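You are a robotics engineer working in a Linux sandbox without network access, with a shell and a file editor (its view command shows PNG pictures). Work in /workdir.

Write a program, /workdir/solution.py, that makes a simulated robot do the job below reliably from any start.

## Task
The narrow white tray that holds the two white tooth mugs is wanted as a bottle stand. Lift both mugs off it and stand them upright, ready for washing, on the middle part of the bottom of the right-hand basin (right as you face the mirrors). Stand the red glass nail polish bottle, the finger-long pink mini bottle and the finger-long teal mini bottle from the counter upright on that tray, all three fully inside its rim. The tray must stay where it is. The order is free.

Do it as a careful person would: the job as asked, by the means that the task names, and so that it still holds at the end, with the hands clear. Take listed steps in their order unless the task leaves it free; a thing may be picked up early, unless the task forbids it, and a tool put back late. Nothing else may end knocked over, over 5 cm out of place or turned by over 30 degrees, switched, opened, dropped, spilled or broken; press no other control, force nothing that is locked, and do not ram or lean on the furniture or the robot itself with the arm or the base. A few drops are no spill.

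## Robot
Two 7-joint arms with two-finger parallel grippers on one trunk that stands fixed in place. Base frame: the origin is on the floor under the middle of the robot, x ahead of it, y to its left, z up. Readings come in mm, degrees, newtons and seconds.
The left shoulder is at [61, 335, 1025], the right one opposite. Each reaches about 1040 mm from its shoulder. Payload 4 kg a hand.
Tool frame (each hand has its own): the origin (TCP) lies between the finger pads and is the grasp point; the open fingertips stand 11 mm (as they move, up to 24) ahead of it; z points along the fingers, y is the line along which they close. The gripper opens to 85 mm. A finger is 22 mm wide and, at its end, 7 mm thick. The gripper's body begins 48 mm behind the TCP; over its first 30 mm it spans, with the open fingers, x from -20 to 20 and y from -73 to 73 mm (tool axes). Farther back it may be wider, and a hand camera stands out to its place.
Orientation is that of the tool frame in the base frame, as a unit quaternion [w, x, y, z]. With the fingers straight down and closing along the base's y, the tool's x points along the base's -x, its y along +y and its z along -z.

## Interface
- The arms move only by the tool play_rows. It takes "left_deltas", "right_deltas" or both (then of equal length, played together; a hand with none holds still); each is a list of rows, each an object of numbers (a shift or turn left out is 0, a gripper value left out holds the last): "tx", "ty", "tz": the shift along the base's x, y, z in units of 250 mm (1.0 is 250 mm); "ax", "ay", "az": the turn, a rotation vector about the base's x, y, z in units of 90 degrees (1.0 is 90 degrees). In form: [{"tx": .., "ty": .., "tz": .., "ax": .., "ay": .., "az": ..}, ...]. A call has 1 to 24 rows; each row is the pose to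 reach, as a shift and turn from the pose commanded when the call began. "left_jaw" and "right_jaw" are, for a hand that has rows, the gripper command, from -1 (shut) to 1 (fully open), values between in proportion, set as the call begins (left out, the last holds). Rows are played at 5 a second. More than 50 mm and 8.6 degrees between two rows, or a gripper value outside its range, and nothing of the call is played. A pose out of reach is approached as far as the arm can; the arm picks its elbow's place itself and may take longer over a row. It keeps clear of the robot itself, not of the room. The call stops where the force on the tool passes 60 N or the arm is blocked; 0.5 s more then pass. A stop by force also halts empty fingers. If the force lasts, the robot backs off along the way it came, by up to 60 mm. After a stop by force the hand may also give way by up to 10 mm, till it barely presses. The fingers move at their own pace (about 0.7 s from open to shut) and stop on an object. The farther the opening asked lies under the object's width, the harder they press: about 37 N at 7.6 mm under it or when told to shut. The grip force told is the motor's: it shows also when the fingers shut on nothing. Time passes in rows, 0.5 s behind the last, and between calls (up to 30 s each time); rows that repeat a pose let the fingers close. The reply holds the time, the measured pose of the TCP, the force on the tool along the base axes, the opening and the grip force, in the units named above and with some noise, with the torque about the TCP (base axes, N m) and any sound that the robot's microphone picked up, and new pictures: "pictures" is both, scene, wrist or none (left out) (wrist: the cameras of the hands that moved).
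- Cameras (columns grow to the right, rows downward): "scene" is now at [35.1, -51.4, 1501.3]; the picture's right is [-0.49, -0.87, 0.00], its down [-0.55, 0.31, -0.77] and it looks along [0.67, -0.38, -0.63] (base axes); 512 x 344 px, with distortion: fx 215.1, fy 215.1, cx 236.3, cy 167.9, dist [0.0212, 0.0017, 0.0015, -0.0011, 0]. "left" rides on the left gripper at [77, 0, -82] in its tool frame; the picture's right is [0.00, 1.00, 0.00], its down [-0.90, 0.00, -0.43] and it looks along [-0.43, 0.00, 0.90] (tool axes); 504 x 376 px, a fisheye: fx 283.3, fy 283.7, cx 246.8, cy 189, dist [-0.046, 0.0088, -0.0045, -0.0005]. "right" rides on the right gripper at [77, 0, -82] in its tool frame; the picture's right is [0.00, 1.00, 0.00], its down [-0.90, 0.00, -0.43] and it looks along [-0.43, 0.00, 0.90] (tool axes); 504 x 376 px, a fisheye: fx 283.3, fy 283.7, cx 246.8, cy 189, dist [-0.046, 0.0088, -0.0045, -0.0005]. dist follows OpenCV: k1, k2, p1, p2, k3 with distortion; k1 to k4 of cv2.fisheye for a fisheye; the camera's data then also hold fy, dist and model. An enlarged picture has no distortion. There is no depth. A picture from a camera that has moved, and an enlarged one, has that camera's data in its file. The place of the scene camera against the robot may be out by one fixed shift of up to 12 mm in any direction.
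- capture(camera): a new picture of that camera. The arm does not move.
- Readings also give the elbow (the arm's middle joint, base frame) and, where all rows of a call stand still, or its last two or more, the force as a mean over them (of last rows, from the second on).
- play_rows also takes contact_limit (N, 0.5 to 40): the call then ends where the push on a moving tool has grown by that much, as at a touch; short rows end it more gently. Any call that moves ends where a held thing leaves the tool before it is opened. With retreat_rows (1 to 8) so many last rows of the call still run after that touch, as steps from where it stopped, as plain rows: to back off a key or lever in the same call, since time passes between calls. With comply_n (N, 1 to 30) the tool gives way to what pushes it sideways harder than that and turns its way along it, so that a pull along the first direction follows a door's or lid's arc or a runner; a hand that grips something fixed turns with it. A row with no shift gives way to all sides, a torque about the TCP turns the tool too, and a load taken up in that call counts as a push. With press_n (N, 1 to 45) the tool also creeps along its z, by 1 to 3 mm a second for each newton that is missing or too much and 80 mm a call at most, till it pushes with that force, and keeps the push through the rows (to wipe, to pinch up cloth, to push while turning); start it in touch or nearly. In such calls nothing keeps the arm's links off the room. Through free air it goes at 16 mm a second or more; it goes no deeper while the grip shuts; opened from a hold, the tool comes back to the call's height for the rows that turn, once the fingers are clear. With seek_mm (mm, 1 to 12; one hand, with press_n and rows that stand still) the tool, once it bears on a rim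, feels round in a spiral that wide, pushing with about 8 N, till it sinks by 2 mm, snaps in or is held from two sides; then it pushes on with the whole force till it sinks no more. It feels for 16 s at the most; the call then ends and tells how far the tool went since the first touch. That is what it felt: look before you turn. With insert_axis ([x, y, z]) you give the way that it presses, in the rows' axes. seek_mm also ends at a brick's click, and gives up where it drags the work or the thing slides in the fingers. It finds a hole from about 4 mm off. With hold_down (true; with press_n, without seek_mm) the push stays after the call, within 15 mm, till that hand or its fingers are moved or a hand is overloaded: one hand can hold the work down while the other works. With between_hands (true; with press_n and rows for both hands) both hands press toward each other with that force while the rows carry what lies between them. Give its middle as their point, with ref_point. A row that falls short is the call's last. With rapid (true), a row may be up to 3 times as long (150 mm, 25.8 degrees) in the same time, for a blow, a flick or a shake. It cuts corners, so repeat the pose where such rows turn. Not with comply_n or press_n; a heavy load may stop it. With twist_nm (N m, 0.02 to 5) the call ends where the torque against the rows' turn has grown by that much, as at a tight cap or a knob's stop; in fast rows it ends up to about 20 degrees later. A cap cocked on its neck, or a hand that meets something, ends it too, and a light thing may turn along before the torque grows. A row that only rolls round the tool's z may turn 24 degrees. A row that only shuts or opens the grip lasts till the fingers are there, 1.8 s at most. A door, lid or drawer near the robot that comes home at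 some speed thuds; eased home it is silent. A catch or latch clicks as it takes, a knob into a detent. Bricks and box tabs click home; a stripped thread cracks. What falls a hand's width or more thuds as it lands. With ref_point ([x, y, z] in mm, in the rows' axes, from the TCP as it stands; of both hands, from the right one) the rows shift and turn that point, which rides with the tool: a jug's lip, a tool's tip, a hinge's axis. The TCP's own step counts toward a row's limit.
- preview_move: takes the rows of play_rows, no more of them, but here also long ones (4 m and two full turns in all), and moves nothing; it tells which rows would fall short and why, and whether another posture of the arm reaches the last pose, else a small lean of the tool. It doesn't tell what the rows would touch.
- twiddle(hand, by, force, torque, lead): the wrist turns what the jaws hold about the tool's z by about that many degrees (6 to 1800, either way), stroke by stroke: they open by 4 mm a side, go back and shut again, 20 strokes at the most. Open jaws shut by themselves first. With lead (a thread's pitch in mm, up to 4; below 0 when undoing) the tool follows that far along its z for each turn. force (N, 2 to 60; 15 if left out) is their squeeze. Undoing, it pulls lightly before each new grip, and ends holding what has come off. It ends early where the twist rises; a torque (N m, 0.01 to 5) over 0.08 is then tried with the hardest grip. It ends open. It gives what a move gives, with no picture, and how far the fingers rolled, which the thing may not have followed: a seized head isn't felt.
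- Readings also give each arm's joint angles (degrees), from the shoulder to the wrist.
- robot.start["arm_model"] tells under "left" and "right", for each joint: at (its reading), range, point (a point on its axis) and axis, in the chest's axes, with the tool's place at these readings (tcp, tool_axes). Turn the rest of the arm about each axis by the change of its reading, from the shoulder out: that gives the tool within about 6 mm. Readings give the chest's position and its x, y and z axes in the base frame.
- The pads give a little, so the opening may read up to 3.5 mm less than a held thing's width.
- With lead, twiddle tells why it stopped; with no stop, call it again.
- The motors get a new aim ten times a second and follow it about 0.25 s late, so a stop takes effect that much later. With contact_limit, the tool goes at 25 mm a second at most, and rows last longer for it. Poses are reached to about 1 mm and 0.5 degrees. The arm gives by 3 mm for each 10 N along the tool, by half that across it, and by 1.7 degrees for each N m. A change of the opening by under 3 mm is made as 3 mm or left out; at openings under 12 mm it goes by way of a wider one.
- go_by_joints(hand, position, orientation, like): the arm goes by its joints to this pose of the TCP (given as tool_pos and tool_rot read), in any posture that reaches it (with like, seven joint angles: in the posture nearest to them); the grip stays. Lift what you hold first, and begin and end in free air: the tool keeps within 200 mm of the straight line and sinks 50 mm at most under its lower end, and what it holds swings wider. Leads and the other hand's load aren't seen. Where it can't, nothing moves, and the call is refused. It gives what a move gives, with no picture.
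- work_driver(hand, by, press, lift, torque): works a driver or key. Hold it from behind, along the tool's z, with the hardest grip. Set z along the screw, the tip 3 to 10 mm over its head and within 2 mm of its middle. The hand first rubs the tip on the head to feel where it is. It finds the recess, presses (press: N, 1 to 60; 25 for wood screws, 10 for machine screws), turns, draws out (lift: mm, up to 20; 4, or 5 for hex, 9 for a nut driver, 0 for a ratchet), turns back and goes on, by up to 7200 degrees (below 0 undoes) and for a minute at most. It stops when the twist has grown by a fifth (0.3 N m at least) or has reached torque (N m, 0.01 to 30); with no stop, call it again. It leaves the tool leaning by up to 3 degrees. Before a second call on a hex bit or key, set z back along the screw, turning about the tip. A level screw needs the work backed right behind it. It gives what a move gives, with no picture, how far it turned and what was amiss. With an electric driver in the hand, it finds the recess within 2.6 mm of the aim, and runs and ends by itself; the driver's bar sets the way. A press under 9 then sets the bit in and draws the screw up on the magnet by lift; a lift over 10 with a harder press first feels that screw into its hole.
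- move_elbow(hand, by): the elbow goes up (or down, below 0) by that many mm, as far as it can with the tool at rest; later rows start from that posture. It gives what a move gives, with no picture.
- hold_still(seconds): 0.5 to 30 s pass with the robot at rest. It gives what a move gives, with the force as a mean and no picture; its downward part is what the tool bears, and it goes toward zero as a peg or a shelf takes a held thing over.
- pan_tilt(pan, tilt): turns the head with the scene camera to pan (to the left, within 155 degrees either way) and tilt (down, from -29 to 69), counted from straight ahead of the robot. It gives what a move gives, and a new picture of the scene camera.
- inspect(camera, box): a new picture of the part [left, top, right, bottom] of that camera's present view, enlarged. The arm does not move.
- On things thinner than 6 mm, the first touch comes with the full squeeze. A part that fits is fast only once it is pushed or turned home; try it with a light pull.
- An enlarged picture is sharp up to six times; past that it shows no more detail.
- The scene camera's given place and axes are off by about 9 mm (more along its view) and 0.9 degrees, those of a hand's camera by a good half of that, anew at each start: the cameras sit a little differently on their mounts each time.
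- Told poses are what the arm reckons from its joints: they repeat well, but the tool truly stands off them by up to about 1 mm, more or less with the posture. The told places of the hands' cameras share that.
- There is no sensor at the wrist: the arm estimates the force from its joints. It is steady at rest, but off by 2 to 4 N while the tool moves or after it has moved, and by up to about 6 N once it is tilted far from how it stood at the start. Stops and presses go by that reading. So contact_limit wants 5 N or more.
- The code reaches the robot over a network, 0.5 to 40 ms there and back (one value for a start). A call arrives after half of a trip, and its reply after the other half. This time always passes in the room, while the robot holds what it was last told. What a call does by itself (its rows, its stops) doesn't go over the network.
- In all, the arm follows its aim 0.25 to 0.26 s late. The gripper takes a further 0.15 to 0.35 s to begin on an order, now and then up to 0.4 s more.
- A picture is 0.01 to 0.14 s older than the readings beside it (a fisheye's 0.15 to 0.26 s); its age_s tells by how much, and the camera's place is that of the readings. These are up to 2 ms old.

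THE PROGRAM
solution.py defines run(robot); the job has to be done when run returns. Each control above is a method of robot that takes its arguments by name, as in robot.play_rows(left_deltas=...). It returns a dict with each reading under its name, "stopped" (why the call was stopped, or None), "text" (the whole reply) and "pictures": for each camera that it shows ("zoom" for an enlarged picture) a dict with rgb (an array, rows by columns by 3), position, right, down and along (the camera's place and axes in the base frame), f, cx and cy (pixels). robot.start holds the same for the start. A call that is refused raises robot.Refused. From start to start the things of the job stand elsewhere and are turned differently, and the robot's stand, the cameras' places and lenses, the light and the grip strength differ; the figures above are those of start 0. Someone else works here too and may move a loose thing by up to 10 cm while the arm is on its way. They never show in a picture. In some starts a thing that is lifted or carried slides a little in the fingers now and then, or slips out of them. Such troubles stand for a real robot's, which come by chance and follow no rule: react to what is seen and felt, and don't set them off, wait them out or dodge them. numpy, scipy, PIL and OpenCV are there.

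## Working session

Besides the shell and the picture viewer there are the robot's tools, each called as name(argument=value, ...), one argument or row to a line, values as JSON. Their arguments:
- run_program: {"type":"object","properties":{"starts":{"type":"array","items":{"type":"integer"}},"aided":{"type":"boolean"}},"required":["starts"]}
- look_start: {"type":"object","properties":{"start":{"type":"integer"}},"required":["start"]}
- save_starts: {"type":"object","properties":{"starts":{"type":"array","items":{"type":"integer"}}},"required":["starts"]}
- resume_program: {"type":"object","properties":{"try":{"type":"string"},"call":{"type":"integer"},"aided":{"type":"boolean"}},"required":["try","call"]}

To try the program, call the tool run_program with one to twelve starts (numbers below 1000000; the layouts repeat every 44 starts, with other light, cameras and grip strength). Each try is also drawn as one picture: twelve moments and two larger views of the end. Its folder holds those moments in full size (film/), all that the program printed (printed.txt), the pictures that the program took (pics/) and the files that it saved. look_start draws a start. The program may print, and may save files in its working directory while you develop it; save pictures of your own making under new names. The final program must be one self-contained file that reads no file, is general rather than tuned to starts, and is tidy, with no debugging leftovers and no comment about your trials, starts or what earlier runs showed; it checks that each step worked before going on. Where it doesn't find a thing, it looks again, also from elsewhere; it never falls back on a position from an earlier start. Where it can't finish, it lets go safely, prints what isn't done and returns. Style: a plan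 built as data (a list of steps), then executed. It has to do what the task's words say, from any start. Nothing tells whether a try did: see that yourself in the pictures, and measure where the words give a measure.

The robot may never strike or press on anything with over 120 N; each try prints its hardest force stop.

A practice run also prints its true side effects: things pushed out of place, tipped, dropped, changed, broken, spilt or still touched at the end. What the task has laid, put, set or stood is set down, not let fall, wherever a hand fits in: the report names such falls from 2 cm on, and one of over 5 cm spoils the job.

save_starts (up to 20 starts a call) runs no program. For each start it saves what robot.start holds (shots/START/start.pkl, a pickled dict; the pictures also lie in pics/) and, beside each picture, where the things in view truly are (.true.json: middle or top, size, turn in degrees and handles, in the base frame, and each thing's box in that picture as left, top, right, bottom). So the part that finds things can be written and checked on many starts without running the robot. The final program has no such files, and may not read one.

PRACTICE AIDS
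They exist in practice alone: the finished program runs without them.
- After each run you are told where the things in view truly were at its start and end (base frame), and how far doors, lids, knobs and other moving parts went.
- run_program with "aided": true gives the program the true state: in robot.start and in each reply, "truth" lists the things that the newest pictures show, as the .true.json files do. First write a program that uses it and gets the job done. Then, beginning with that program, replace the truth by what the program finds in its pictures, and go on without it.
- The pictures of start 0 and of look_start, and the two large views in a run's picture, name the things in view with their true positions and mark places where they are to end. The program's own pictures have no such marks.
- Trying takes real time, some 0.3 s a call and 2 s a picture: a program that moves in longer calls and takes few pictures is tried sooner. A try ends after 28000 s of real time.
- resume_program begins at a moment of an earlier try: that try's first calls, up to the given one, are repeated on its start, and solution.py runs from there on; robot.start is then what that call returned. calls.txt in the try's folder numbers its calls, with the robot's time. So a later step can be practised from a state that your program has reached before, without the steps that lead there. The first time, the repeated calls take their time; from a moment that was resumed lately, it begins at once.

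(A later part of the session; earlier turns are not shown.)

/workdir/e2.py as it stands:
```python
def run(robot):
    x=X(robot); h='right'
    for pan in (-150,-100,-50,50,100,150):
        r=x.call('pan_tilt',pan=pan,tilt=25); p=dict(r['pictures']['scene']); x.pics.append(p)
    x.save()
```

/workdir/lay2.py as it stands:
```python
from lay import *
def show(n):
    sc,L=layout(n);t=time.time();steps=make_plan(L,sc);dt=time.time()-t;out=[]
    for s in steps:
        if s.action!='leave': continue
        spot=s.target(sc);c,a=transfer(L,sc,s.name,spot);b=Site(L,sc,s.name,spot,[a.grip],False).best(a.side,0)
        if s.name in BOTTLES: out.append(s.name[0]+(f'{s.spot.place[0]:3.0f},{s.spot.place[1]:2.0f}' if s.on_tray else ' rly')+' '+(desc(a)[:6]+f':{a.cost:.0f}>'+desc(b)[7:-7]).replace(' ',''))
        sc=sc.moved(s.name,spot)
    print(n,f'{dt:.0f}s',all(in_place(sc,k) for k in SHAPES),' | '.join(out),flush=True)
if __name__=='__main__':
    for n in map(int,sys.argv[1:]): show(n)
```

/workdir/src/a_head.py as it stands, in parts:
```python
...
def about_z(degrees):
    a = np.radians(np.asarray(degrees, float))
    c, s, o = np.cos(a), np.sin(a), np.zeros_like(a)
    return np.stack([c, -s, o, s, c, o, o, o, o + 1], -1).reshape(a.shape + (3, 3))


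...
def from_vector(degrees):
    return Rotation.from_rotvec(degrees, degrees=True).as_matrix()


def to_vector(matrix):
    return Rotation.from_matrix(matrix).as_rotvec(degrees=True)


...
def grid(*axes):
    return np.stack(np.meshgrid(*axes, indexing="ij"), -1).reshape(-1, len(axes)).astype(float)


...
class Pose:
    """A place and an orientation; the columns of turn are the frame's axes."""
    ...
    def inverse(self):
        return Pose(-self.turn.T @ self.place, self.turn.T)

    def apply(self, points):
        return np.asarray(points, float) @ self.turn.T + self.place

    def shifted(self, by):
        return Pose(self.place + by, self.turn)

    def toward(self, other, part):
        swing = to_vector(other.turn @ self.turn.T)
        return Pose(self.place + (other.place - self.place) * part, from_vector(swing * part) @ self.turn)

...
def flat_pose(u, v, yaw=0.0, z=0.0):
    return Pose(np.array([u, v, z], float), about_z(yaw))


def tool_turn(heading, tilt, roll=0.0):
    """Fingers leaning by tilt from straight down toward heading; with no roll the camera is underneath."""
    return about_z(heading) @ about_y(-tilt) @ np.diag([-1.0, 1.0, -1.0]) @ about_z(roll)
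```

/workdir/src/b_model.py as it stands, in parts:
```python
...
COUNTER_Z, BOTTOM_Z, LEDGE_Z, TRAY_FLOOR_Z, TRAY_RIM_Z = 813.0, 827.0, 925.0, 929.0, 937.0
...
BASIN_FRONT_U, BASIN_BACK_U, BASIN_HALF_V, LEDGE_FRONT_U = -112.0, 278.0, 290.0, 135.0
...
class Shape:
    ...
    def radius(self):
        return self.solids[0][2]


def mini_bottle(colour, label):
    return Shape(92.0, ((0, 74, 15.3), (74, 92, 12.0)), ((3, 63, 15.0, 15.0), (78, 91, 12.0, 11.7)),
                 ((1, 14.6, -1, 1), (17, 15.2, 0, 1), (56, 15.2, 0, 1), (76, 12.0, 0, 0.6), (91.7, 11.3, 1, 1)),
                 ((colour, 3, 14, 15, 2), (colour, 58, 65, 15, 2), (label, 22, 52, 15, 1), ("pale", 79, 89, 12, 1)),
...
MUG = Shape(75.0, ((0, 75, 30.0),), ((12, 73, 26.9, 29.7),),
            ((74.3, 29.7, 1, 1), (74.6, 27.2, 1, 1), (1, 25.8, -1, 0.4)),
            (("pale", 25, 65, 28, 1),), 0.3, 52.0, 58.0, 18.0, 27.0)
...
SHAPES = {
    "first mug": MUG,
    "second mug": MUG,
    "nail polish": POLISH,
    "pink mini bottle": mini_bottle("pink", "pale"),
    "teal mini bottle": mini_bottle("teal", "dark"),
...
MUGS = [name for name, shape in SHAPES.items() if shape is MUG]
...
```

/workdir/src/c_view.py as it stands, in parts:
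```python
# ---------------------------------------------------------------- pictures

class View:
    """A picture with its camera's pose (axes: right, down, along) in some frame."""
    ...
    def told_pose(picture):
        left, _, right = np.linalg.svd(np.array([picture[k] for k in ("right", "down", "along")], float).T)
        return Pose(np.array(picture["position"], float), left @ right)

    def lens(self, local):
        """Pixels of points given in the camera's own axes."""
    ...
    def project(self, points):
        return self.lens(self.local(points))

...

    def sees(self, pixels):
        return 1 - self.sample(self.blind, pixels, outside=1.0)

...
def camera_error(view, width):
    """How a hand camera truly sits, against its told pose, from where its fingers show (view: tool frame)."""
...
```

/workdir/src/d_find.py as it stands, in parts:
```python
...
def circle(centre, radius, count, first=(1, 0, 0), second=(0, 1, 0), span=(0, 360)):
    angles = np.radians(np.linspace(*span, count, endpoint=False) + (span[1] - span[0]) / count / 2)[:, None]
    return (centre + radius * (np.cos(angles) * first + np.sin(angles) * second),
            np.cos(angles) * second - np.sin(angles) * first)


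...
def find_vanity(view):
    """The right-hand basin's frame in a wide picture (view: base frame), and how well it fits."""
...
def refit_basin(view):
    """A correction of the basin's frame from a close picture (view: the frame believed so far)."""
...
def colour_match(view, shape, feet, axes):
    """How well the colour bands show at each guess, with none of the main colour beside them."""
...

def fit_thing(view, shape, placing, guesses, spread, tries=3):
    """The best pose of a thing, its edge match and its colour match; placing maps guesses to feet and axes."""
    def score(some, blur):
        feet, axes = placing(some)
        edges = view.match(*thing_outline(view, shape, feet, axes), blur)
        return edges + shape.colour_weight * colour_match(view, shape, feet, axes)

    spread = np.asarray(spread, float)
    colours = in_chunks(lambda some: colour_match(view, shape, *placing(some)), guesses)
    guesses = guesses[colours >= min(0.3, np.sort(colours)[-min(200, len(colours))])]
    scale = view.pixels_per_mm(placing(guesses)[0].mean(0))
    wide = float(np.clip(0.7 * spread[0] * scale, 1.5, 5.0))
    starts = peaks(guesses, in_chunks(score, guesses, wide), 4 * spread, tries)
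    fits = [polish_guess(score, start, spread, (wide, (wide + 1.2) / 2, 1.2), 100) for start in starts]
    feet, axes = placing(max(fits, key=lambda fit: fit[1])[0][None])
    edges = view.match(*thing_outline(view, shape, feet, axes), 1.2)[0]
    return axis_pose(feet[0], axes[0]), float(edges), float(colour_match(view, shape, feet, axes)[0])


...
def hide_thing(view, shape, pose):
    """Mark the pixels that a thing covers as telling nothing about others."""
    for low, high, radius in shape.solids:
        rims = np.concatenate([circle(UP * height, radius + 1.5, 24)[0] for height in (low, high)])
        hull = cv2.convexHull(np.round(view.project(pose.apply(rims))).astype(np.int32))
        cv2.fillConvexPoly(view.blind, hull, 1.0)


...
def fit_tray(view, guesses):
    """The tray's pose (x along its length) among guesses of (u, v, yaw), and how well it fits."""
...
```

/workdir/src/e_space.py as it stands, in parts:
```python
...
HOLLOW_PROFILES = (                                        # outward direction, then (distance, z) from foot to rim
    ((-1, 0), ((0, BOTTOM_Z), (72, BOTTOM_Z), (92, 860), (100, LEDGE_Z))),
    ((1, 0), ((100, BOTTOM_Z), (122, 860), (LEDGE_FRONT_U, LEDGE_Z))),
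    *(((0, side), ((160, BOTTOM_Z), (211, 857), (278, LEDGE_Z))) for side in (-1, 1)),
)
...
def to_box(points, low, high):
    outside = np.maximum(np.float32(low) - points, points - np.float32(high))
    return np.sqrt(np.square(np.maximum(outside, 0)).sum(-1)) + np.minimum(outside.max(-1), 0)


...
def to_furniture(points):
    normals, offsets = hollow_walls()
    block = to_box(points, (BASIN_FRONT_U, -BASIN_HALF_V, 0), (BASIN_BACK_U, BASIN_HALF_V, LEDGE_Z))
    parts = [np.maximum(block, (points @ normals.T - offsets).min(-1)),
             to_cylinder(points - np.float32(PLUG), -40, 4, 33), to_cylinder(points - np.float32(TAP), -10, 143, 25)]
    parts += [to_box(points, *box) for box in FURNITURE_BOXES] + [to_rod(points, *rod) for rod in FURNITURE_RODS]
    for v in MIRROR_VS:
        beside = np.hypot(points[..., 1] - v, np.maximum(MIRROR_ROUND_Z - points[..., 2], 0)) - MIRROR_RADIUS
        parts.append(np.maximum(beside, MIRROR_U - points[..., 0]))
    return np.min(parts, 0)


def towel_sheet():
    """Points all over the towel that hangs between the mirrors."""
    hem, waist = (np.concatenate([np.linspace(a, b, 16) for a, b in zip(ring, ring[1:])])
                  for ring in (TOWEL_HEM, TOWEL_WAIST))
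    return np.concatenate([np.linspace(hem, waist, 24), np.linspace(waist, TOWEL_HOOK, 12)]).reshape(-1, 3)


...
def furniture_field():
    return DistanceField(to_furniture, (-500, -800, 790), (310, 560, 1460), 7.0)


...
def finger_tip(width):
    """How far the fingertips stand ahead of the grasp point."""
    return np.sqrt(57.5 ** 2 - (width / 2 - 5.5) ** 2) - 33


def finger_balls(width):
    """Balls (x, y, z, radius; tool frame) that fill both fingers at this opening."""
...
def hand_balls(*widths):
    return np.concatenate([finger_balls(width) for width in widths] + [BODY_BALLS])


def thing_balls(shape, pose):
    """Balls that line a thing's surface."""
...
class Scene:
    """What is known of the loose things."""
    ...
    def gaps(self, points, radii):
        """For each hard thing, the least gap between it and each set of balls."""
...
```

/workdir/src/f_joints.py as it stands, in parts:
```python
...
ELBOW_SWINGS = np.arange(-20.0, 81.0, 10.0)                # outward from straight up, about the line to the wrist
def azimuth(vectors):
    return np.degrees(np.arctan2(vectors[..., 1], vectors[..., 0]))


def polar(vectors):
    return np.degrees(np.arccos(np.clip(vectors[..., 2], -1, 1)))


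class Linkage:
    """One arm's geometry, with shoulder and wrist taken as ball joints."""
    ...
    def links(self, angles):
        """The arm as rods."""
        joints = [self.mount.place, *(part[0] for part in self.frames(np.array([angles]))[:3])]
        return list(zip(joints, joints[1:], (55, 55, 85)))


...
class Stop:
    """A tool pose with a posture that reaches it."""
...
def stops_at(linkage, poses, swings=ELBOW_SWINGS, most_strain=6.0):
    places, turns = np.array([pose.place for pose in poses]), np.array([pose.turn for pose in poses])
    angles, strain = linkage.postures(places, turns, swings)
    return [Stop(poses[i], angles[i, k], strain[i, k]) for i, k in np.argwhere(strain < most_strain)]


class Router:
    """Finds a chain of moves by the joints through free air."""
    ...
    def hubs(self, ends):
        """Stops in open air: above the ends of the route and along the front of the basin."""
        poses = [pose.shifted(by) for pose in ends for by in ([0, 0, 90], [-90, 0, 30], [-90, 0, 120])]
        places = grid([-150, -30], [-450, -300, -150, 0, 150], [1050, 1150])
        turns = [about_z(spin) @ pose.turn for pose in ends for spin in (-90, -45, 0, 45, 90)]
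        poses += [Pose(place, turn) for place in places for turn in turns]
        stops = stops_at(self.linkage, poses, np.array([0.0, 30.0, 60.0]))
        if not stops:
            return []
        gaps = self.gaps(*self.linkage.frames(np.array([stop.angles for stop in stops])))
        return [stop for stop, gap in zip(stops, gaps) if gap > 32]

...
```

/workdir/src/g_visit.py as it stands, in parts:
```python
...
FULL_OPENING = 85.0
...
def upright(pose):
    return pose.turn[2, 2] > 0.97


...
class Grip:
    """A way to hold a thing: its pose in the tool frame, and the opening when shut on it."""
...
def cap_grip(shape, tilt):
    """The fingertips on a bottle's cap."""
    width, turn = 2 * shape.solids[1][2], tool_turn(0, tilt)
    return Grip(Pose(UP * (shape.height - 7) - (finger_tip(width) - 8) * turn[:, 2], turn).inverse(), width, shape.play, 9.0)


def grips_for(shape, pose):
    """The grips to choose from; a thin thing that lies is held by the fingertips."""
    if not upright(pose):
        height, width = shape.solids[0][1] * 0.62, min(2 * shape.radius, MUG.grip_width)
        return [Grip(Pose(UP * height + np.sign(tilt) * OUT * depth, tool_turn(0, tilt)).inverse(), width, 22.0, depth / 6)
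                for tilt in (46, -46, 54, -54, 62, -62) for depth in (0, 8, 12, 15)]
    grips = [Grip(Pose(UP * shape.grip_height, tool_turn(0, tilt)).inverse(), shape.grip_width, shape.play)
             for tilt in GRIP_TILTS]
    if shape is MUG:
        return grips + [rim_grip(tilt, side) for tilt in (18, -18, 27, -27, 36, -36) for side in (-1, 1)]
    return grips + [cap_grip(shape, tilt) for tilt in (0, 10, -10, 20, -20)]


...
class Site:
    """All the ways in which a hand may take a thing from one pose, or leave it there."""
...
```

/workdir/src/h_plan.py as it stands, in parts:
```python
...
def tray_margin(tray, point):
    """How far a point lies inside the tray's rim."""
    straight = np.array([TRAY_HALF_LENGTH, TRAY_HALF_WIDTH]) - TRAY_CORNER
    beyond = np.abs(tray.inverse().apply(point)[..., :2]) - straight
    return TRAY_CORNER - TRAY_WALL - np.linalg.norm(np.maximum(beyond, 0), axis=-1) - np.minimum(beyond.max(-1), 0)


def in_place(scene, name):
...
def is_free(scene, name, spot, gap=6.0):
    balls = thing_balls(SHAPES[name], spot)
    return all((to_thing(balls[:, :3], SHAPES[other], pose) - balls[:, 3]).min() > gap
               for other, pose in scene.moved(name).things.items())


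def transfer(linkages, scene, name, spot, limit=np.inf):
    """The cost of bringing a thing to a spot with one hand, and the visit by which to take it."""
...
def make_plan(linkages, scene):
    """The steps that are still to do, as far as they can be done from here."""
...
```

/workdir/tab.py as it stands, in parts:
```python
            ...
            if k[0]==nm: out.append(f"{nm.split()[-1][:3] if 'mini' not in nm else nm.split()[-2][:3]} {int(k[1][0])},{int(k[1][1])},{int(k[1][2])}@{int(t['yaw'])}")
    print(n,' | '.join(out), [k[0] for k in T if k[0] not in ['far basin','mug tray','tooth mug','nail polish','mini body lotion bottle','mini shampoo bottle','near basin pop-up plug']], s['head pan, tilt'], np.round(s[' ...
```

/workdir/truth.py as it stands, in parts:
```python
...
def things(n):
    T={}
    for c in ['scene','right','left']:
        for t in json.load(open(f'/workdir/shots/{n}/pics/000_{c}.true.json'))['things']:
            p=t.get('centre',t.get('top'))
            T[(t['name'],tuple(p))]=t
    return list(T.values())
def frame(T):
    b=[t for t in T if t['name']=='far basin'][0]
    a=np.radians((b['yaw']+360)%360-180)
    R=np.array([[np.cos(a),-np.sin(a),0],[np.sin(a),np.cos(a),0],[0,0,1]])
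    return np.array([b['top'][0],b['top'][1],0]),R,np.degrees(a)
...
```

```bash
cd /workdir && python - <<'E'
s=open('src/g_visit.py').read()
s=s.replace('''    return Grip(Pose(UP * (shape.height - 7) - (finger_tip(width) - 8) * turn[:, 2], turn).inverse(), width, shape.play, 9.0)
''','''    touch = np.array([3 * np.sign(tilt), 0, shape.height - 6])
    return Grip(Pose(touch - (finger_tip(width) - 8) * turn[:, 2], turn).inverse(), width, shape.play, 9.0)
''').replace("(0, 10, -10, 20, -20)","(8, -8, 20, -20)")
open('src/g_visit.py','w').write(s)
s=open('src/e_space.py').read()
s=s.replace("block = to_box(points, (BASIN_FRONT_U, -BASIN_HALF_V, 0), (BASIN_BACK_U, BASIN_HALF_V, LEDGE_Z))","block = to_box(points, (BASIN_FRONT_U + 5, 5 - BASIN_HALF_V, 0), (BASIN_BACK_U, BASIN_HALF_V - 5, LEDGE_Z - 5)) - 5")
open('src/e_space.py','w').write(s)
E
cat > src/i_hand.py <<'E'
# ---------------------------------------------------------------- the hands

class Trouble(Exception):
    """A step has not worked out."""


class Rig:
    """The robot, its newest readings, and the basin's frame as seen from its base."""

    def __init__(self, robot):
        self.robot, self.readings, self.room = robot, dict(robot.start), flat_pose(0, 0)

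    def call(self, control, **arguments):
        try:
            reply = getattr(self.robot, control)(**arguments)
        except self.robot.Refused as refusal:
            raise Trouble(f"{control} was refused: {refusal}") from None
        self.readings.update(reply)
        return reply

    def linkage(self, side):
        chest = Pose(np.array(self.readings["chest position"], float), np.array(self.readings["chest axes"], float).T)
        return Linkage(side, self.room.inverse() @ chest)


class Hand:
    """One arm with its gripper and camera. All poses are in the basin's frame."""

    def __init__(self, rig, side):
        self.rig, self.side = rig, side
        self.load, self.grip = None, None                  # the name of what it holds, and how
        self.way_out = []                                  # poses that lead back into free air
        self.wide_picture = rig.readings["pictures"][side]
        self.camera = self.base_pose.inverse() @ View.told_pose(self.wide_picture)
        self.camera_error, self.camera_quality = camera_error(View(self.wide_picture, self.camera), self.width)

    def reading(self, name):
        return np.array(self.rig.readings[f"{self.side}_{name}"], float)

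    @property
    def base_pose(self):
        return Pose(self.reading("tool_pos"), Rotation.from_quat(np.roll(self.reading("tool_rot"), -1)).as_matrix())

    @property
    def pose(self):
        return self.rig.room.inverse() @ self.base_pose

    @property
    def angles(self):
        return self.reading("joint angles")

    @property
    def width(self):
        return float(self.reading("gripper_width"))

    def balls(self):
        own = hand_balls(self.width)
        return own if self.load is None else np.r_[own, thing_balls(SHAPES[self.load], self.grip.held)]

    def check_load(self):
        if self.load is not None and self.width < 0.3 * self.grip.width:
            name, self.load, self.grip = self.load, None, None
            raise Trouble(f"the {name} has slipped out of the fingers")

    def play(self, rows, **options):
        reply = self.rig.call("play_rows", **{f"{self.side}_deltas": rows}, **options)
        if reply["stopped"] and self.load is not None:
            self.rig.call("hold_still", seconds=0.5)
        self.check_load()
        return reply["stopped"]

    def glide(self, *poses, stride=25.0, **options):
        """Go in straight lines through these poses; returns why it was stopped, or None."""
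        path = [self.pose]
        for pose in poses:
            start, (distance, angle) = path[-1], path[-1].gap(pose)
            count = int(np.ceil(max(distance / stride, angle / 6, 1)))
            path += [start.toward(pose, (i + 1) / count) for i in range(count)]
        for first in range(1, len(path), 24):
            start = self.base_pose
            targets = [self.rig.room @ pose for pose in path[first:first + 24]]
            rows = [np.r_[(pose.place - start.place) / 250, to_vector(pose.turn @ start.turn.T) / 90] for pose in targets]
            stopped = self.play([dict(zip(("tx", "ty", "tz", "ax", "ay", "az"), row.tolist())) for row in rows], **options)
            if stopped:
                return stopped
        return None

    def go(self, *poses, **options):
        """As glide, but it has to get there."""
        stopped = self.glide(*poses, **options)
        distance, angle = self.pose.gap(poses[-1])
        if stopped or distance > 5 or angle > 3:
            raise Trouble(f"the {self.side} hand fell short by {distance:.0f} mm: {stopped}")

    def set_opening(self, width):
        self.play([{}] * 4, **{f"{self.side}_jaw": float(np.clip(2 * width / FULL_OPENING - 1, -1, 1))})

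    def back_out(self):
        while self.way_out:
            self.glide(self.way_out.pop(0))

    def swing(self, stop):
        target = self.rig.room @ stop.pose
        reply = self.rig.call("go_by_joints", hand=self.side, position=target.place.tolist(), like=stop.angles.tolist(),
                              orientation=np.roll(Rotation.from_matrix(target.turn).as_quat(), 1).tolist())
        if reply["stopped"] and self.load is not None:
            self.rig.call("hold_still", seconds=0.5)
        self.check_load()
        if reply["stopped"]:
            raise Trouble(f"the {self.side} arm was stopped on its way: {reply['stopped']}")

    def travel(self, goals, scene, other):
        """Go through free air to the handiest of these stops."""
        self.back_out()
        router = Router(self.rig.linkage(self.side), scene.moved(self.load), self.balls(),
                        self.rig.linkage(other.side).links(other.angles), self.grip and self.grip.held)
        route = router.route(Stop(self.pose, self.angles), goals) if goals else None
        if route is None:
            raise Trouble(f"there is no free way for the {self.side} arm")
        for stop in route:
            if np.abs(stop.angles - self.angles).max() < 12 and self.pose.gap(stop.pose)[0] < 60:
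                self.go(stop.pose)
            else:
                self.swing(stop)

    def look(self, points=None):
        """A picture of the part of the view that holds these points (or all of it), with the fingers blanked out."""
        wide = View(self.wide_picture, self.pose @ self.camera @ self.camera_error)
        if points is None:
            picture = self.rig.call("capture", camera=self.side)["pictures"][self.side]
        else:
            pixels = wide.project(points)
            low, high = np.clip(pixels.min(0), 0, wide.size - 60), np.clip(pixels.max(0), 60, wide.size)
            picture = self.rig.call("inspect", camera=self.side, box=np.r_[low, high].round().tolist())["pictures"]["zoom"]
        view = View(picture, self.rig.room.inverse() @ View.told_pose(picture) @ self.camera_error)
        fingers = finger_balls(self.width)
        view.hide(self.pose.apply(fingers[:, :3]), fingers[:, 3] + 1.0)
        return view

    def settle(self):
        self.rig.call("hold_still", seconds=0.5)
        self.check_load()


E
cat > src/j_watch.py <<'E'
# ---------------------------------------------------------------- looking for the things

@dataclass(frozen=True)
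class Area:
    """A part of the furniture on which things may be."""
    low: tuple
    high: tuple

    def places(self, step):
        return grid(*(np.arange(a, b, step) for a, b in zip(self.low, self.high)))

    def holds(self, point):
        return bool(((point[:2] > np.subtract(self.low, 15)) & (point[:2] < np.add(self.high, 15))).all())

    def tiles(self):
        cuts = [np.linspace(a, b, 1 + int(np.ceil((b - a) / 230))) for a, b in zip(self.low, self.high)]
        spans = itertools.product(*(zip(cut, cut[1:]) for cut in cuts))
        return [Area(*zip(*span)) for span in spans]

    def corners(self, scene):
        z = support(scene, np.mean([self.low, self.high], 0)[None])[0]
        return grid(*([a - 40, b + 40] for a, b in zip(self.low, self.high)), [z, z + 95])


LEDGE = Area((150, -280), (270, 300))
BOTTOM = Area((-75, -200), (110, 200))
COUNTER = Area((-90, -640), (272, -296))


def support(scene, places):
    """The height of the surface at each (u, v)."""
    u, v = places[:, 0], np.abs(places[:, 1])
    ledge = np.full(len(places), TRAY_FLOOR_Z)
    if scene.tray is not None:
        ledge[tray_margin(scene.tray, np.c_[places[:, :2], ledge]) < 0] = LEDGE_Z
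    hollow = np.interp(v, *zip(*HOLLOW_PROFILES[-1][1]))
    return np.where(places[:, 1] < -BASIN_HALF_V, COUNTER_Z, np.where(u > LEDGE_FRONT_U - 10, ledge, hollow))


def box_round(pose, shape, margin):
    reach = shape.radius + margin
    return pose.apply(grid([-reach, reach], [-reach, reach], [-margin / 2, shape.height + margin / 2]))


def hide_nearer(view, things, point):
    """Blank out the towel and the things where they are nearer to the camera than this point."""
    limit = np.linalg.norm(point - view.pose.place)
    sheet = towel_sheet()
    sheet = sheet[np.linalg.norm(sheet - view.pose.place, axis=1) < limit]
    view.hide(sheet, np.full(len(sheet), 7.0))
    for name, pose in things.items():
        if np.linalg.norm(pose.place - view.pose.place) < limit + 10:
            hide_thing(view, SHAPES[name], pose)


@dataclass
class Find:
    pose: Pose
    edges: float
    colours: float
    shape: Shape

    @property
    def score(self):
        """Over 1 where the thing is surely there."""
        if self.shape is MUG:
            return min(self.edges / 0.36, self.colours / 0.3 + 0.5)
        return min((self.edges + 0.5 * self.colours) / 0.62, self.colours / 0.3)


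def find_standing(view, scene, shape, places, step):
    def placing(some):
        return np.c_[some, support(scene, some)], np.tile(UP, (len(some), 1))

    return Find(*fit_thing(view, shape, placing, places, [0.7 * step] * 2), shape)


def find_lying(view, scene, shape, places, step):
    def placing(some):
        axes = about_z(some[:, 2])[..., 0]
        middles = np.c_[some[:, :2], support(scene, some) + shape.lying_height]
        return middles - axes * shape.height / 2, axes

    turns = np.arange(0, 360, 15)
    guesses = np.c_[np.repeat(places, len(turns), 0), np.tile(turns, len(places))]
    return Find(*fit_thing(view, shape, placing, guesses, [0.7 * step, 0.7 * step, 7], 5), shape)


def free_places(scene, shape, places):
    """Those places where the thing would not be inside the furniture or another thing."""
    middles = np.float32(np.c_[places, support(scene, places) + shape.radius + 8])[:, None]
    return places[Scene({}).gaps(middles, 0.0)[0] > 0.75 * shape.radius
                  if not scene.things else
                  (Scene({}).gaps(middles, 0.0)[0] > 0.75 * shape.radius)
                  & np.all([np.linalg.norm(places - pose.apply(UP * SHAPES[name].height / 2)[:2], axis=1)
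                            > 0.8 * (shape.radius + SHAPES[name].radius) for name, pose in scene.things.items()], 0)]


def find_near(view, scene, name, reach=24.0):
    """A thing close to where it is believed to be."""
    shape, pose, others = SHAPES[name], scene.things[name], scene.moved(name)
    blind = view.blind.copy()
    hide_nearer(view, others.things, pose.place)
    places = pose.apply(UP * shape.height / 2)[:2] + Area((-reach, -reach), (reach, reach)).places(2.5)
    find = (find_standing if upright(pose) else find_lying)(view, others, shape, places, 2.5)
    view.blind = blind
    return find


def find_held(view, shape, held):
    """How a thing sits in the fingers (view: tool frame); it may have slid or swivelled between the pads."""
    def placing(some):
        turns = from_vector(some[:, 3:5] @ [[0, 1, 0], np.cross([0, 1, 0], held.turn[:, 2])])
        return turns @ held.place + some[:, :3], turns @ held.turn[:, 2]

    def doubt(some):
        return 0.03 * np.log1p(np.square(some / [3, 1, 3, 3, 2])).sum(1)

    steps = np.arange(-24, 25, 3)
    guesses = grid(steps, [0], steps, np.arange(-36, 37, 4), [0])
    return Find(*fit_thing(view, shape, placing, guesses, [2, 0.8, 2, 2.5, 1.5], doubt=doubt), shape)


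def find_tray(view, scene, guesses):
    blind = view.blind.copy()
    hide_nearer(view, {}, np.r_[guesses[:, :2].mean(0), TRAY_RIM_Z])
    for name, pose in scene.things.items():
        hide_thing(view, SHAPES[name], pose)
    found = fit_tray(view, guesses)
    view.blind = blind
    return found


E
python - <<'E'
s=open('/workdir/src/j_watch.py').read()
a=s.index('    return places[Scene({})'); b=s.index('def find_near')
s=s[:a]+'''    free = furniture_field()(middles) > 0.75 * shape.radius
    for name, pose in scene.things.items():
        apart = np.linalg.norm(places - pose.apply(UP * SHAPES[name].height / 2)[:2], axis=1)
        free &= apart > 0.8 * (shape.radius + SHAPES[name].radius)
    return places[free]


'''+s[b:]
s=s.replace("shape.radius + 8])[:, None]","shape.radius + 8])")
open('/workdir/src/j_watch.py','w').write(s)
s=open('/workdir/src/c_view.py').read()
s=s.replace('''    def sees(self, pixels):''','''    def hide(self, points, radii):
        """Mark the pixels that these balls cover as telling nothing."""
        local = self.local(points)
        for pixel, depth, radius in zip(self.lens(local), local[:, 2], radii):
            if depth > radius + 5:
                cv2.circle(self.blind, tuple(np.round(pixel).astype(int).tolist()), int(radius * self.focal[0] / depth), 1.0, -1)

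    def sees(self, pixels):''')
open('/workdir/src/c_view.py','w').write(s)
s=open('/workdir/src/d_find.py').read()
s=s.replace("spread, tries=3):","spread, tries=3, doubt=lambda some: 0.0):").replace("return edges + shape.colour_weight * colour_match(view, shape, feet, axes)","return edges + shape.colour_weight * colour_match(view, shape, feet, axes) - doubt(some)")
open('/workdir/src/d_find.py','w').write(s)
s=open('/workdir/src/b_model.py').read()
s=s.replace('''        return self.solids[0][2]
''','''        return self.solids[0][2]

    @property
    def lying_height(self):
        return min(self.radius, 28.3) if self.flanks[0][0] < 20 else 14.0
''')
open('/workdir/src/b_model.py','w').write(s)
E
cat > src/k_job.py <<'E'
# ---------------------------------------------------------------- doing the job

@dataclass(frozen=True)
class Sight:
    """A look by a hand camera at a point, from a distance, at a slant from the vertical and toward a heading."""
    point: tuple
    distance: float
    slant: float
    heading: float
    areas: tuple = ()

    def stops(self, linkage):
        stops = []
        for off_slant, off_heading, over in itertools.product((0, -10, 10), (0, -20, 20), (False, True)):
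            slant, heading = self.slant + off_slant, self.heading + off_heading
            turn = tool_turn(heading, slant + 15, 180) if over else tool_turn(heading, slant - 15)
            eye = self.point - self.distance * tool_turn(heading, slant)[:, 2]
            extra = abs(off_slant) / 10 + abs(off_heading) / 20
            stops += [replace(stop, strain=stop.strain + extra)
                      for stop in stops_at(linkage, [Pose(eye - turn @ [77, 0, -82], turn)], ELBOW_SWINGS[::2])]
        return stops


BASIN_SIGHT = Sight((110, 20, 900), 470, 42, 0, (LEDGE, BOTTOM))
SIGHTS = (
    BASIN_SIGHT,
    Sight((50, -450, 830), 400, 32, 15, (COUNTER,)),
    Sight((130, 90, 900), 400, 42, 42, (LEDGE, BOTTOM)),
    Sight((80, -450, 830), 380, 40, -25, (COUNTER,)),
    Sight((130, 40, 900), 420, 42, -42, (LEDGE, BOTTOM)),
    Sight((60, -430, 830), 380, 35, 55, (COUNTER,)),
    Sight((10, 0, 850), 400, 12, 0, (BOTTOM,)),
)
HOVER = 12.0


class Job:
    def __init__(self, robot):
        self.rig = Rig(robot)
        self.hands = {side: Hand(self.rig, side) for side in ("left", "right")}
        self.scene = Scene()
        self.parked = set()

    @property
    def linkages(self):
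        return {side: self.rig.linkage(side) for side in self.hands}

    def other(self, hand):
        return next(each for each in self.hands.values() if each is not hand)

    # ---- getting about

    def park(self, hand):
        if hand.side not in self.parked:
            linkage = self.rig.linkage(hand.side)
            headings = linkage.outward * np.array([50, 65, 80])
            poses = [Pose(linkage.mount.place + about_z(heading) @ [380, 0, 125], tool_turn(heading + spin, 0))
                     for heading in headings for spin in (0, 90, 180, 270)]
            self.travel(hand, stops_at(linkage, poses, ELBOW_SWINGS[::2]), alone=False)
            self.parked.add(hand.side)

    def travel(self, hand, goals, alone=True):
        if alone:
            self.park(self.other(hand))
        self.parked.discard(hand.side)
        hand.travel(goals, self.scene, self.other(hand))

    def go_to_see(self, sight):
        """Bring a hand's camera to a sight; a hand that is at work already is taken first."""
        options = []
        for hand in self.hands.values():
            router = Router(self.rig.linkage(hand.side), self.scene, hand_balls(FULL_OPENING), [])
            stops = router.in_the_open(sight.stops(router.linkage))
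            if stops:
                effort = min(stop.strain for stop in stops) + hand.pose.gap(stops[0].pose)[0] / 400
                options.append((effort + 2 * (hand.side in self.parked), hand.side, stops))
        if not options:
            raise Trouble("no hand can look from there")
        _, side, stops = min(options)
        hand = self.hands[side]
        self.travel(hand, stops)
        if hand.width < FULL_OPENING - 2:
            hand.set_opening(FULL_OPENING)
        hand.settle()
        return hand

    # ---- looking

    def find_basin(self):
        picture, (pan, tilt) = self.rig.readings["pictures"]["scene"], self.rig.readings["head pan, tilt"]
        fits = []
        for more_pan, more_tilt in ((0, -12), (25, -8), (-25, -8), (55, -8), (-55, -8), (0, 0)):
            fits.append(find_vanity(View(picture, View.told_pose(picture))))
            if fits[-1][1] > 0.33:
                break
            picture = self.rig.call("pan_tilt", pan=pan + more_pan, tilt=tilt + more_tilt)["pictures"]["scene"]
        self.rig.room = max(fits, key=lambda fit: fit[1])[0]
        for _ in range(3):
            correction, quality = refit_basin(self.go_to_see(BASIN_SIGHT).look())
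            if quality > 0.25:
                self.rig.room = self.rig.room @ correction
                return
        raise Trouble("the basin was not found")

    def search(self, hand, area, names, seen, lying):
        """Look over an area and add to seen whichever of these things show there."""
        views = [(tile, hand.look(tile.corners(seen))) for tile in area.tiles()]
        for name in names:
            shape, finds = SHAPES[name], []
            for tile, view in views:
                for finder, step in [(find_standing, 4.0)] + [(find_lying, 7.0)] * lying:
                    places = free_places(seen, shape, tile.places(step))
                    finds += [finder(view, seen, shape, places, step)] if len(places) else []
            best = max(finds, key=lambda find: find.score)
            if best.score > 1:
                seen.things[name] = best.pose
                for _, view in views:
                    hide_thing(view, shape, best.pose)
        if area is LEDGE:
            self.search_tray(views, seen)

    def search_tray(self, views, seen):
        on_ledge = [pose.place for pose in seen.things.values() if LEDGE.holds(pose.place) and upright(pose)]
        for tile, view in views:
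            places = tile.places(4.0)
            if len(on_ledge) > 1:
                places = places[np.linalg.norm(places - np.mean(on_ledge, 0)[:2], axis=1) < 30]
            if len(places) and seen.tray is None:
                yaws = np.arange(-90, 90, 6)
                tray, quality = find_tray(view, seen, np.c_[np.repeat(places, len(yaws), 0), np.tile(yaws, len(places))])
                seen.tray = tray if quality > 0.25 else None

    def survey(self):
        """Find all things anew, from more sides and in more places as long as one is missing."""
        seen = Scene({}, self.scene.tray)
        for rank, sight in enumerate(SIGHTS[:2] + SIGHTS):
            def wanted(area):
                return [name for name in SHAPES if name not in seen.things and (rank >= 2 or self.expected(name, area))]

            if any(wanted(area) for area in sight.areas) or (seen.tray is None and LEDGE in sight.areas):
                hand = self.go_to_see(sight)
                for area in sight.areas:
                    if wanted(area) or (seen.tray is None and area is LEDGE):
                        self.search(hand, area, wanted(area), seen, lying=rank >= 2)
        self.scene = seen

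    def expected(self, name, area):
        alike = [pose for other, pose in self.scene.things.items() if SHAPES[other] is SHAPES[name]]
        return any(area.holds(pose.place) for pose in alike) if alike else area is (LEDGE if name in MUGS else COUNTER)

    def confirm(self, hand, name):
        """Check that a thing is about where it should be, and note its exact pose."""
        hand.settle()
        view = hand.look(box_round(self.scene.things[name], SHAPES[name], 30))
        find = find_near(view, self.scene, name)
        if find.score < 0.85:
            raise Trouble(f"the {name} isn't where it was expected")
        self.scene.things[name] = find.pose

    def measure_grip(self, hand):
        """See how the load sits in the fingers; returns whether it has shifted much."""
        hand.settle()
        shape, before = SHAPES[hand.load], hand.grip.held
        view = hand.look(box_round(hand.pose @ before, shape, 25))
        view.pose = hand.pose.inverse() @ view.pose
        find = find_held(view, shape, before)
        if find.score < 0.7:
            return False
        swing = Rotation.align_vectors([find.pose.turn[:, 2]], [before.turn[:, 2]])[0].as_matrix()
        hand.grip = replace(hand.grip, held=Pose(find.pose.place, swing @ before.turn))
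        distance, angle = before.gap(hand.grip.held)
        return distance > 7 or angle > 6

    # ---- the steps

    def look_at_tray(self, step):
        for heading in (0, 35, -35):
            hand = self.go_to_see(Sight(tuple(self.scene.tray.place), 290, 38, heading))
            view = hand.look(self.scene.tray.apply(grid([-100, 100], [-65, 65], [0])))
            near = np.arange(-20, 21, 2.5)
            guess = np.r_[self.scene.tray.place[:2], azimuth(self.scene.tray.turn[:, 0])]
            tray, quality = find_tray(view, self.scene, guess + grid(near, near, np.arange(-24, 25, 4)))
            if quality > 0.35:
                self.scene.tray = tray
                return
        self.scene.tray = None
        raise Trouble("the tray isn't where it was expected")

    def approach(self, name, visit):
        """Bring the open fingers round a thing, looking on the way; returns False if it stands too far off for that."""
        hand, planned = self.hands[visit.side], self.scene.things[name]
        self.travel(hand, visit.entries)
        hand.set_opening(visit.grip.opening(taking=True))
        tool = visit.tool
        for leg in (visit.empty_way[0], 0 * UP):
            self.confirm(hand, name)
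            moved = self.scene.things[name].place - planned.place
            if np.linalg.norm(moved) > 7:
                return False
            tool = visit.tool.shifted(moved)
            hand.way_out.insert(0, hand.pose)
            hand.go(tool.shifted(leg), contact_limit=14)
        return True

    def take(self, step):
        name, spot = step.name, step.target(self.scene)
        for _ in range(3):
            visit = transfer(self.linkages, self.scene, name, spot)[1]
            if visit is None:
                raise Trouble(f"no hand can bring the {name} to its place")
            if self.approach(name, visit):
                break
        else:
            raise Trouble(f"the {name} can't be got at")
        hand = self.hands[visit.side]
        hand.set_opening(0)
        if abs(hand.width + 1.5 - visit.grip.width) > 4 + 0.1 * visit.grip.width or hand.width < 0.3 * visit.grip.width:
            hand.set_opening(visit.grip.opening(taking=True))
            raise Trouble(f"the fingers did not shut on the {name}")
        hand.load, hand.grip = name, visit.grip
        hand.way_out = [hand.pose.shifted(shift) for shift in visit.loaded_way]
        hand.back_out()
        self.scene = self.scene.moved(name)

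    def leave(self, step):
        hand = next(hand for hand in self.hands.values() if hand.load == step.name)
        self.measure_grip(hand)
        self.put_down(hand, step.target(self.scene))

    def put_down(self, hand, spot):
        name = hand.load
        for _ in range(4):
            visit = Site(self.linkages, self.scene, name, spot, [hand.grip], False).best(hand.side, 0)
            if not np.isfinite(visit.cost):
                raise Trouble(f"the {name} can't be set down there as it is held")
            resting = visit.tool @ visit.grip.held
            self.travel(hand, visit.entries)
            if self.measure_grip(hand):
                continue
            hand.way_out = [hand.pose]
            tool = resting @ hand.grip.held.inverse()
            hand.go(tool.shifted(visit.loaded_way[0]), contact_limit=14)
            hand.way_out.insert(0, hand.pose)
            if not self.measure_grip(hand):
                break
        else:
            raise Trouble(f"the {name} keeps sliding in the fingers")
        tool = resting @ hand.grip.held.inverse()
        hand.go(tool.shifted(HOVER * UP), contact_limit=14)
        hand.glide(tool.shifted(-4 * UP), stride=2.5, contact_limit=6)
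        above = (hand.pose @ hand.grip.held).place[2] - spot.place[2]
        if above > 5:
            raise Trouble(f"the {name} met something {above:.0f} mm above its place")
        opening = hand.grip.opening(taking=False)
        hand.load, hand.grip = None, None
        self.scene = self.scene.moved(name, spot)
        hand.way_out = [hand.pose.shifted(shift) for shift in visit.empty_way]
        hand.set_opening(opening)
        hand.back_out()
        self.confirm(hand, name)

    def recover(self):
        """Get the hands empty and into free air."""
        for hand in self.hands.values():
            hand.back_out()
            for spot in RELAY_SPOTS + MUG_SPOTS:
                if hand.load is not None and is_free(self.scene, hand.load, spot):
                    try:
                        self.put_down(hand, spot)
                    except Trouble as trouble:
                        print(trouble)
                        hand.back_out()

    def finish(self):
        self.recover()
        for hand in self.hands.values():
            self.park(hand)


def run(robot):
    job = Job(robot)
    try:
        job.find_basin()
        for _ in range(8):
            job.survey()
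            plan = make_plan(job.linkages, job.scene)
            if not plan:
                break
            try:
                for step in plan:
                    getattr(job, step.action)(step)
            except Trouble as trouble:
                print(trouble)
                job.recover()
        job.finish()
    except Trouble as trouble:
        print(trouble)
    undone = [name for name in SHAPES if not in_place(job.scene, name)]
    print("Not in place: " + ", ".join(undone) if undone else "Everything is in place.")
E
python - <<'E'
s=open('/workdir/src/f_joints.py').read()
s=s.replace('''        stops = stops_at(self.linkage, poses, np.array([0.0, 30.0, 60.0]))
        if not stops:''','''        return self.in_the_open(stops_at(self.linkage, poses, np.array([0.0, 30.0, 60.0])))

    def in_the_open(self, stops):
        if not stops:''')
open('/workdir/src/f_joints.py','w').write(s)
E
cat > dbg.py <<'E'


# ======================================================================== development harness
import pickle, time, traceback
np.set_printoptions(precision=1, suppress=True, linewidth=170)
_LOG, _T0, _REC, _DRAW = [], time.time(), [], []
_print = print
def log(*a):
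    _LOG.append(f"[{len(_REC)}] " + " ".join(f"{x:.2f}" if isinstance(x, float) else str(x) for x in a))
    if globals().get("_ECHO"): _print(_LOG[-1])
def print(*a):
    log("PRINT", *a); _print(f"[{len(_REC)}]", *a)

class _Recorder:
    def __init__(s, robot): s.r, s.start, s.Refused = robot, robot.start, robot.Refused
    def __getattr__(s, name):
        def f(**k):
            try: reply = getattr(s.r, name)(**k)
            except s.r.Refused as e:
                _REC.append((name, k, str(e))); log("REFUSED", name, str(e)); raise
            _REC.append((name, k, reply))
            if reply.get("stopped"): log("STOPPED", name, reply["stopped"])
            return reply
        return f

def _wrap(owner, name, after):
    inner = owner[name] if isinstance(owner, dict) else getattr(owner, name)
    def outer(*a, **k):
        t = time.time(); r = inner(*a, **k); after(r, time.time() - t, *a, **k); return r
    if isinstance(owner, dict): owner[name] = outer
    else: setattr(owner, name, outer)

def _desc(v):
    z, x = v.tool.turn[:, 2], v.tool.turn[:, 0]
    return f"{v.side} sur{v.grip.surcharge:.0f} t{polar(-z):.0f}{'u' if x[2] <= 0 else 'o'} h{azimuth(z) if polar(-z) > 1 else azimuth(-x):.0f} c{v.cost:.1f} at{v.tool.place} empty{v.empty_way.ravel().round()} loaded{v.loaded_way.ravel().round()}"
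def _mark(view, find, tag):
    if globals().get("_ECHO"): _DRAW.append((len(_REC), tag, view.picture, view.pose, view.blind.copy(), find))
def _name(shape): return next(n for n, s in SHAPES.items() if s is shape)
_G = globals()
def _f(tag):
    def after(r, dt, view, *a, **k):
        if r.score > 0.6 or tag in ("near", "held"):
            log(tag, _name(r.shape), r.pose.place, f"lean{polar(r.pose.turn[:, 2]):.1f} e{r.edges:.2f} c{r.colours:.2f} s{r.score:.2f}",
                f"was {a[1].place} lean{polar(a[1].turn[:, 2]):.1f}" if tag == "held" else "")
            _mark(view, r, tag)
    return after
for _n, _t in (("find_standing", "stand"), ("find_lying", "lie"), ("find_held", "held")): _wrap(_G, _n, _f(_t))
_wrap(_G, "find_tray", lambda r, dt, view, *a: (log("tray", r[0].place, float(azimuth(r[0].turn[:, 0])), r[1]), _mark(view, r[0], "tray")))
_wrap(_G, "find_vanity", lambda r, dt, *a: log("vanity", r[0].place, float(azimuth(r[0].turn[:, 0])), r[1]))
_wrap(_G, "refit_basin", lambda r, dt, view: (log("refit", r[0].place, float(azimuth(r[0].turn[:, 0])), r[1]), _mark(view, r[0], "basin")))
_wrap(_G, "camera_error", lambda r, dt, *a: log("camera", r[0].place, r[1]))
_wrap(_G, "make_plan", lambda r, dt, *a: log("PLAN", f"{dt:.0f}s", [(s.name[:6], *s.spot.place[:2].round().tolist()) for s in r if s.action == "leave"]))
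_wrap(Router, "route", lambda r, dt, s, *a: log("route", s.linkage.side, f"{dt:.1f}s", r and [x.pose.place.round() for x in r]))
_wrap(Hand, "swing", lambda r, dt, s, stop: np.abs(stop.angles - s.angles).max() > 12 and log("posture off", stop.angles.round(), s.angles.round()))
_wrap(Hand, "set_opening", lambda r, dt, s, w: log("opening", float(w), "->", s.width, "F", s.reading("ft_force"), s.pose.place))
_wrap(Hand, "glide", lambda r, dt, s, *p, **k: (r or s.pose.gap(p[-1])[0] > 2 or k.get("stride")) and log("glide off", s.pose.place - p[-1].place, "F", s.reading("ft_force"), s.angles.round()))
_wrap(Job, "find_basin", lambda r, dt, s: (log("room", s.rig.room.place, float(azimuth(s.rig.room.turn[:, 0]))), _G.__setitem__("_JOB", s)))
_wrap(Job, "survey", lambda r, dt, s: log("SURVEY", f"{dt:.0f}s", {n[:6]: p.place.round().tolist() + [round(polar(p.turn[:, 2]))] for n, p in s.scene.things.items()}))
_approach = Job.approach
def _approach2(s, name, visit):
    log("TAKE", name, _desc(visit)); return _approach(s, name, visit)
Job.approach = _approach2
_site_best = Site.best
def _best2(s, side, index):
    v = _site_best(s, side, index)
    if len(s.grips) == 1 and np.isfinite(v.cost): log("LEAVE", _name(s.shape), _desc(v))
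    return v
Site.best = _best2
_run = run
def run(robot):
    try: _run(_Recorder(robot))
    except Exception: 
        if globals().get("_ECHO"): raise
        print(traceback.format_exc())
    if globals().get("_ECHO"): return
    _print(f"calls {len(_REC)} real {time.time() - _T0:.0f}s")
    open("log.txt", "w").write("\n".join(_LOG) + "\n")
    pickle.dump((robot.start, _REC), open("rec.pkl", "wb"))
E
cat > build.sh <<'E'
#!/bin/bash
cd /workdir
if [ "$1" = final ]; then cat src/[a-y]_*.py > solution.py; else cat src/[a-y]_*.py dbg.py > solution.py; fi
python -c "import ast;ast.parse(open('/workdir/solution.py').read())"
E
chmod +x build.sh; ./build.sh; export OMP_NUM_THREADS=1 OPENBLAS_NUM_THREADS=1; python lay2.py 18 33; python -m pyflakes solution.py 2>&1 | head
```

```text
18 10s False n-47,-9 Lt46:1>h24c1 | p  0, 0 Lt54:1>h-26c5
33 12s True n  0, 9 Lt54:4>h33c4 | p rly Lt8:13>h30c4 | p-47,-9 Lt46:2>h-57c9 | t 47,-9 Lt38:1>h53c2
python3.13: No module named pyflakes
```

run_program(
  starts=[0],
)

```text
start 0: the program ran to its end; ended at 754 s after 438 calls; force stops 0; side effects: travel bottle tipped; travel bottle tipped; travel bottle was dropped, not set down; travel bottle was dropped, not set down; picture: runs/012_start0/film.png
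truly, at the start (base frame, mm): tooth mug middle [835.0, -82.0, 967.0], turned 118.0 degrees; far basin top [662.0, -165.0, 827.0], turned -180.0 degrees; tooth mug middle [894.0, -51.0, 967.0], turned 118.0 degrees; nail polish middle [799.0, -535.0, 848.0], turned 161.0 degrees; mug tray middle [865.0, -66.0, 931.0], turned 118.0 degrees; mini body lotion bottle middle [679.0, -569.0, 859.0], turned 87.0 degrees; mini shampoo bottle middle [590.0, -561.0, 859.0], turned -130.0 degrees
truly, at the end (base frame, mm): tooth mug middle [704.0, -282.0, 864.0], turned 170.0 degrees; far basin top [662.0, -165.0, 827.0], turned -180.0 degrees; tooth mug middle [649.0, -226.0, 864.0], turned 22.0 degrees; nail polish middle [913.0, -51.0, 964.0], turned 147.0 degrees; mug tray middle [865.0, -66.0, 931.0], turned 118.0 degrees; mini body lotion bottle middle [623.0, -146.0, 841.0], turned 2.0 degrees; mug tray top [865.0, -66.0, 929.0], turned 118.0 degrees; mini shampoo bottle middle [688.0, -105.0, 841.0], turned 93.0 degrees
truly, parts that move: far tap lever turns from 0 (shut) to 25 (open) degrees: -0 at the start, -0 to -0 on the way, -0 at the end; far basin pop-up plug slides from -9 (shut) to 3 (open) mm: -9 at the start, -9 to -9 on the way, -9 at the end; hair dryer button slides from 0 (shut) to 2 (open) mm: -0 at the start, -0 to -0 on the way, -0 at the end; mirror door turns from 0 (shut) to 100 (open) degrees: 0 at the start, 0 to 0 on the way, 0 at the end
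[110] the pink mini bottle met something 13 mm above its place
[122] the pink mini bottle met something 12 mm above its place
[126] go_by_joints was refused: it found no way there; nothing moved
[130] the right hand fell short by 6 mm: None
[131] the pink mini bottle can't be set down there as it is held
[132] go_by_joints was refused: it found no way there; nothing moved
[133] the right hand fell short by 6 mm: None
[168] there is no free way for the right arm
[251] go_by_joints was refused: it found no way there; nothing moved
[251] the pink mini bottle can't be set down there as it is held
[251] the pink mini bottle can't be set down there as it is held
[251] the pink mini bottle can't be set down there as it is held
[251] the pink mini bottle can't be set down there as it is held
[288] there is no free way for the right arm
[332] there is no free way for the right arm
[341] the teal mini bottle met something 9 mm above its place
[343] the teal mini bottle can't be set down there as it is held
[352] the teal mini bottle met something 9 mm above its place
[437] the teal mini bottle isn't where it was expected
[438] Not in place: pink mini bottle, teal mini bottle
calls 438 real 694s
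```

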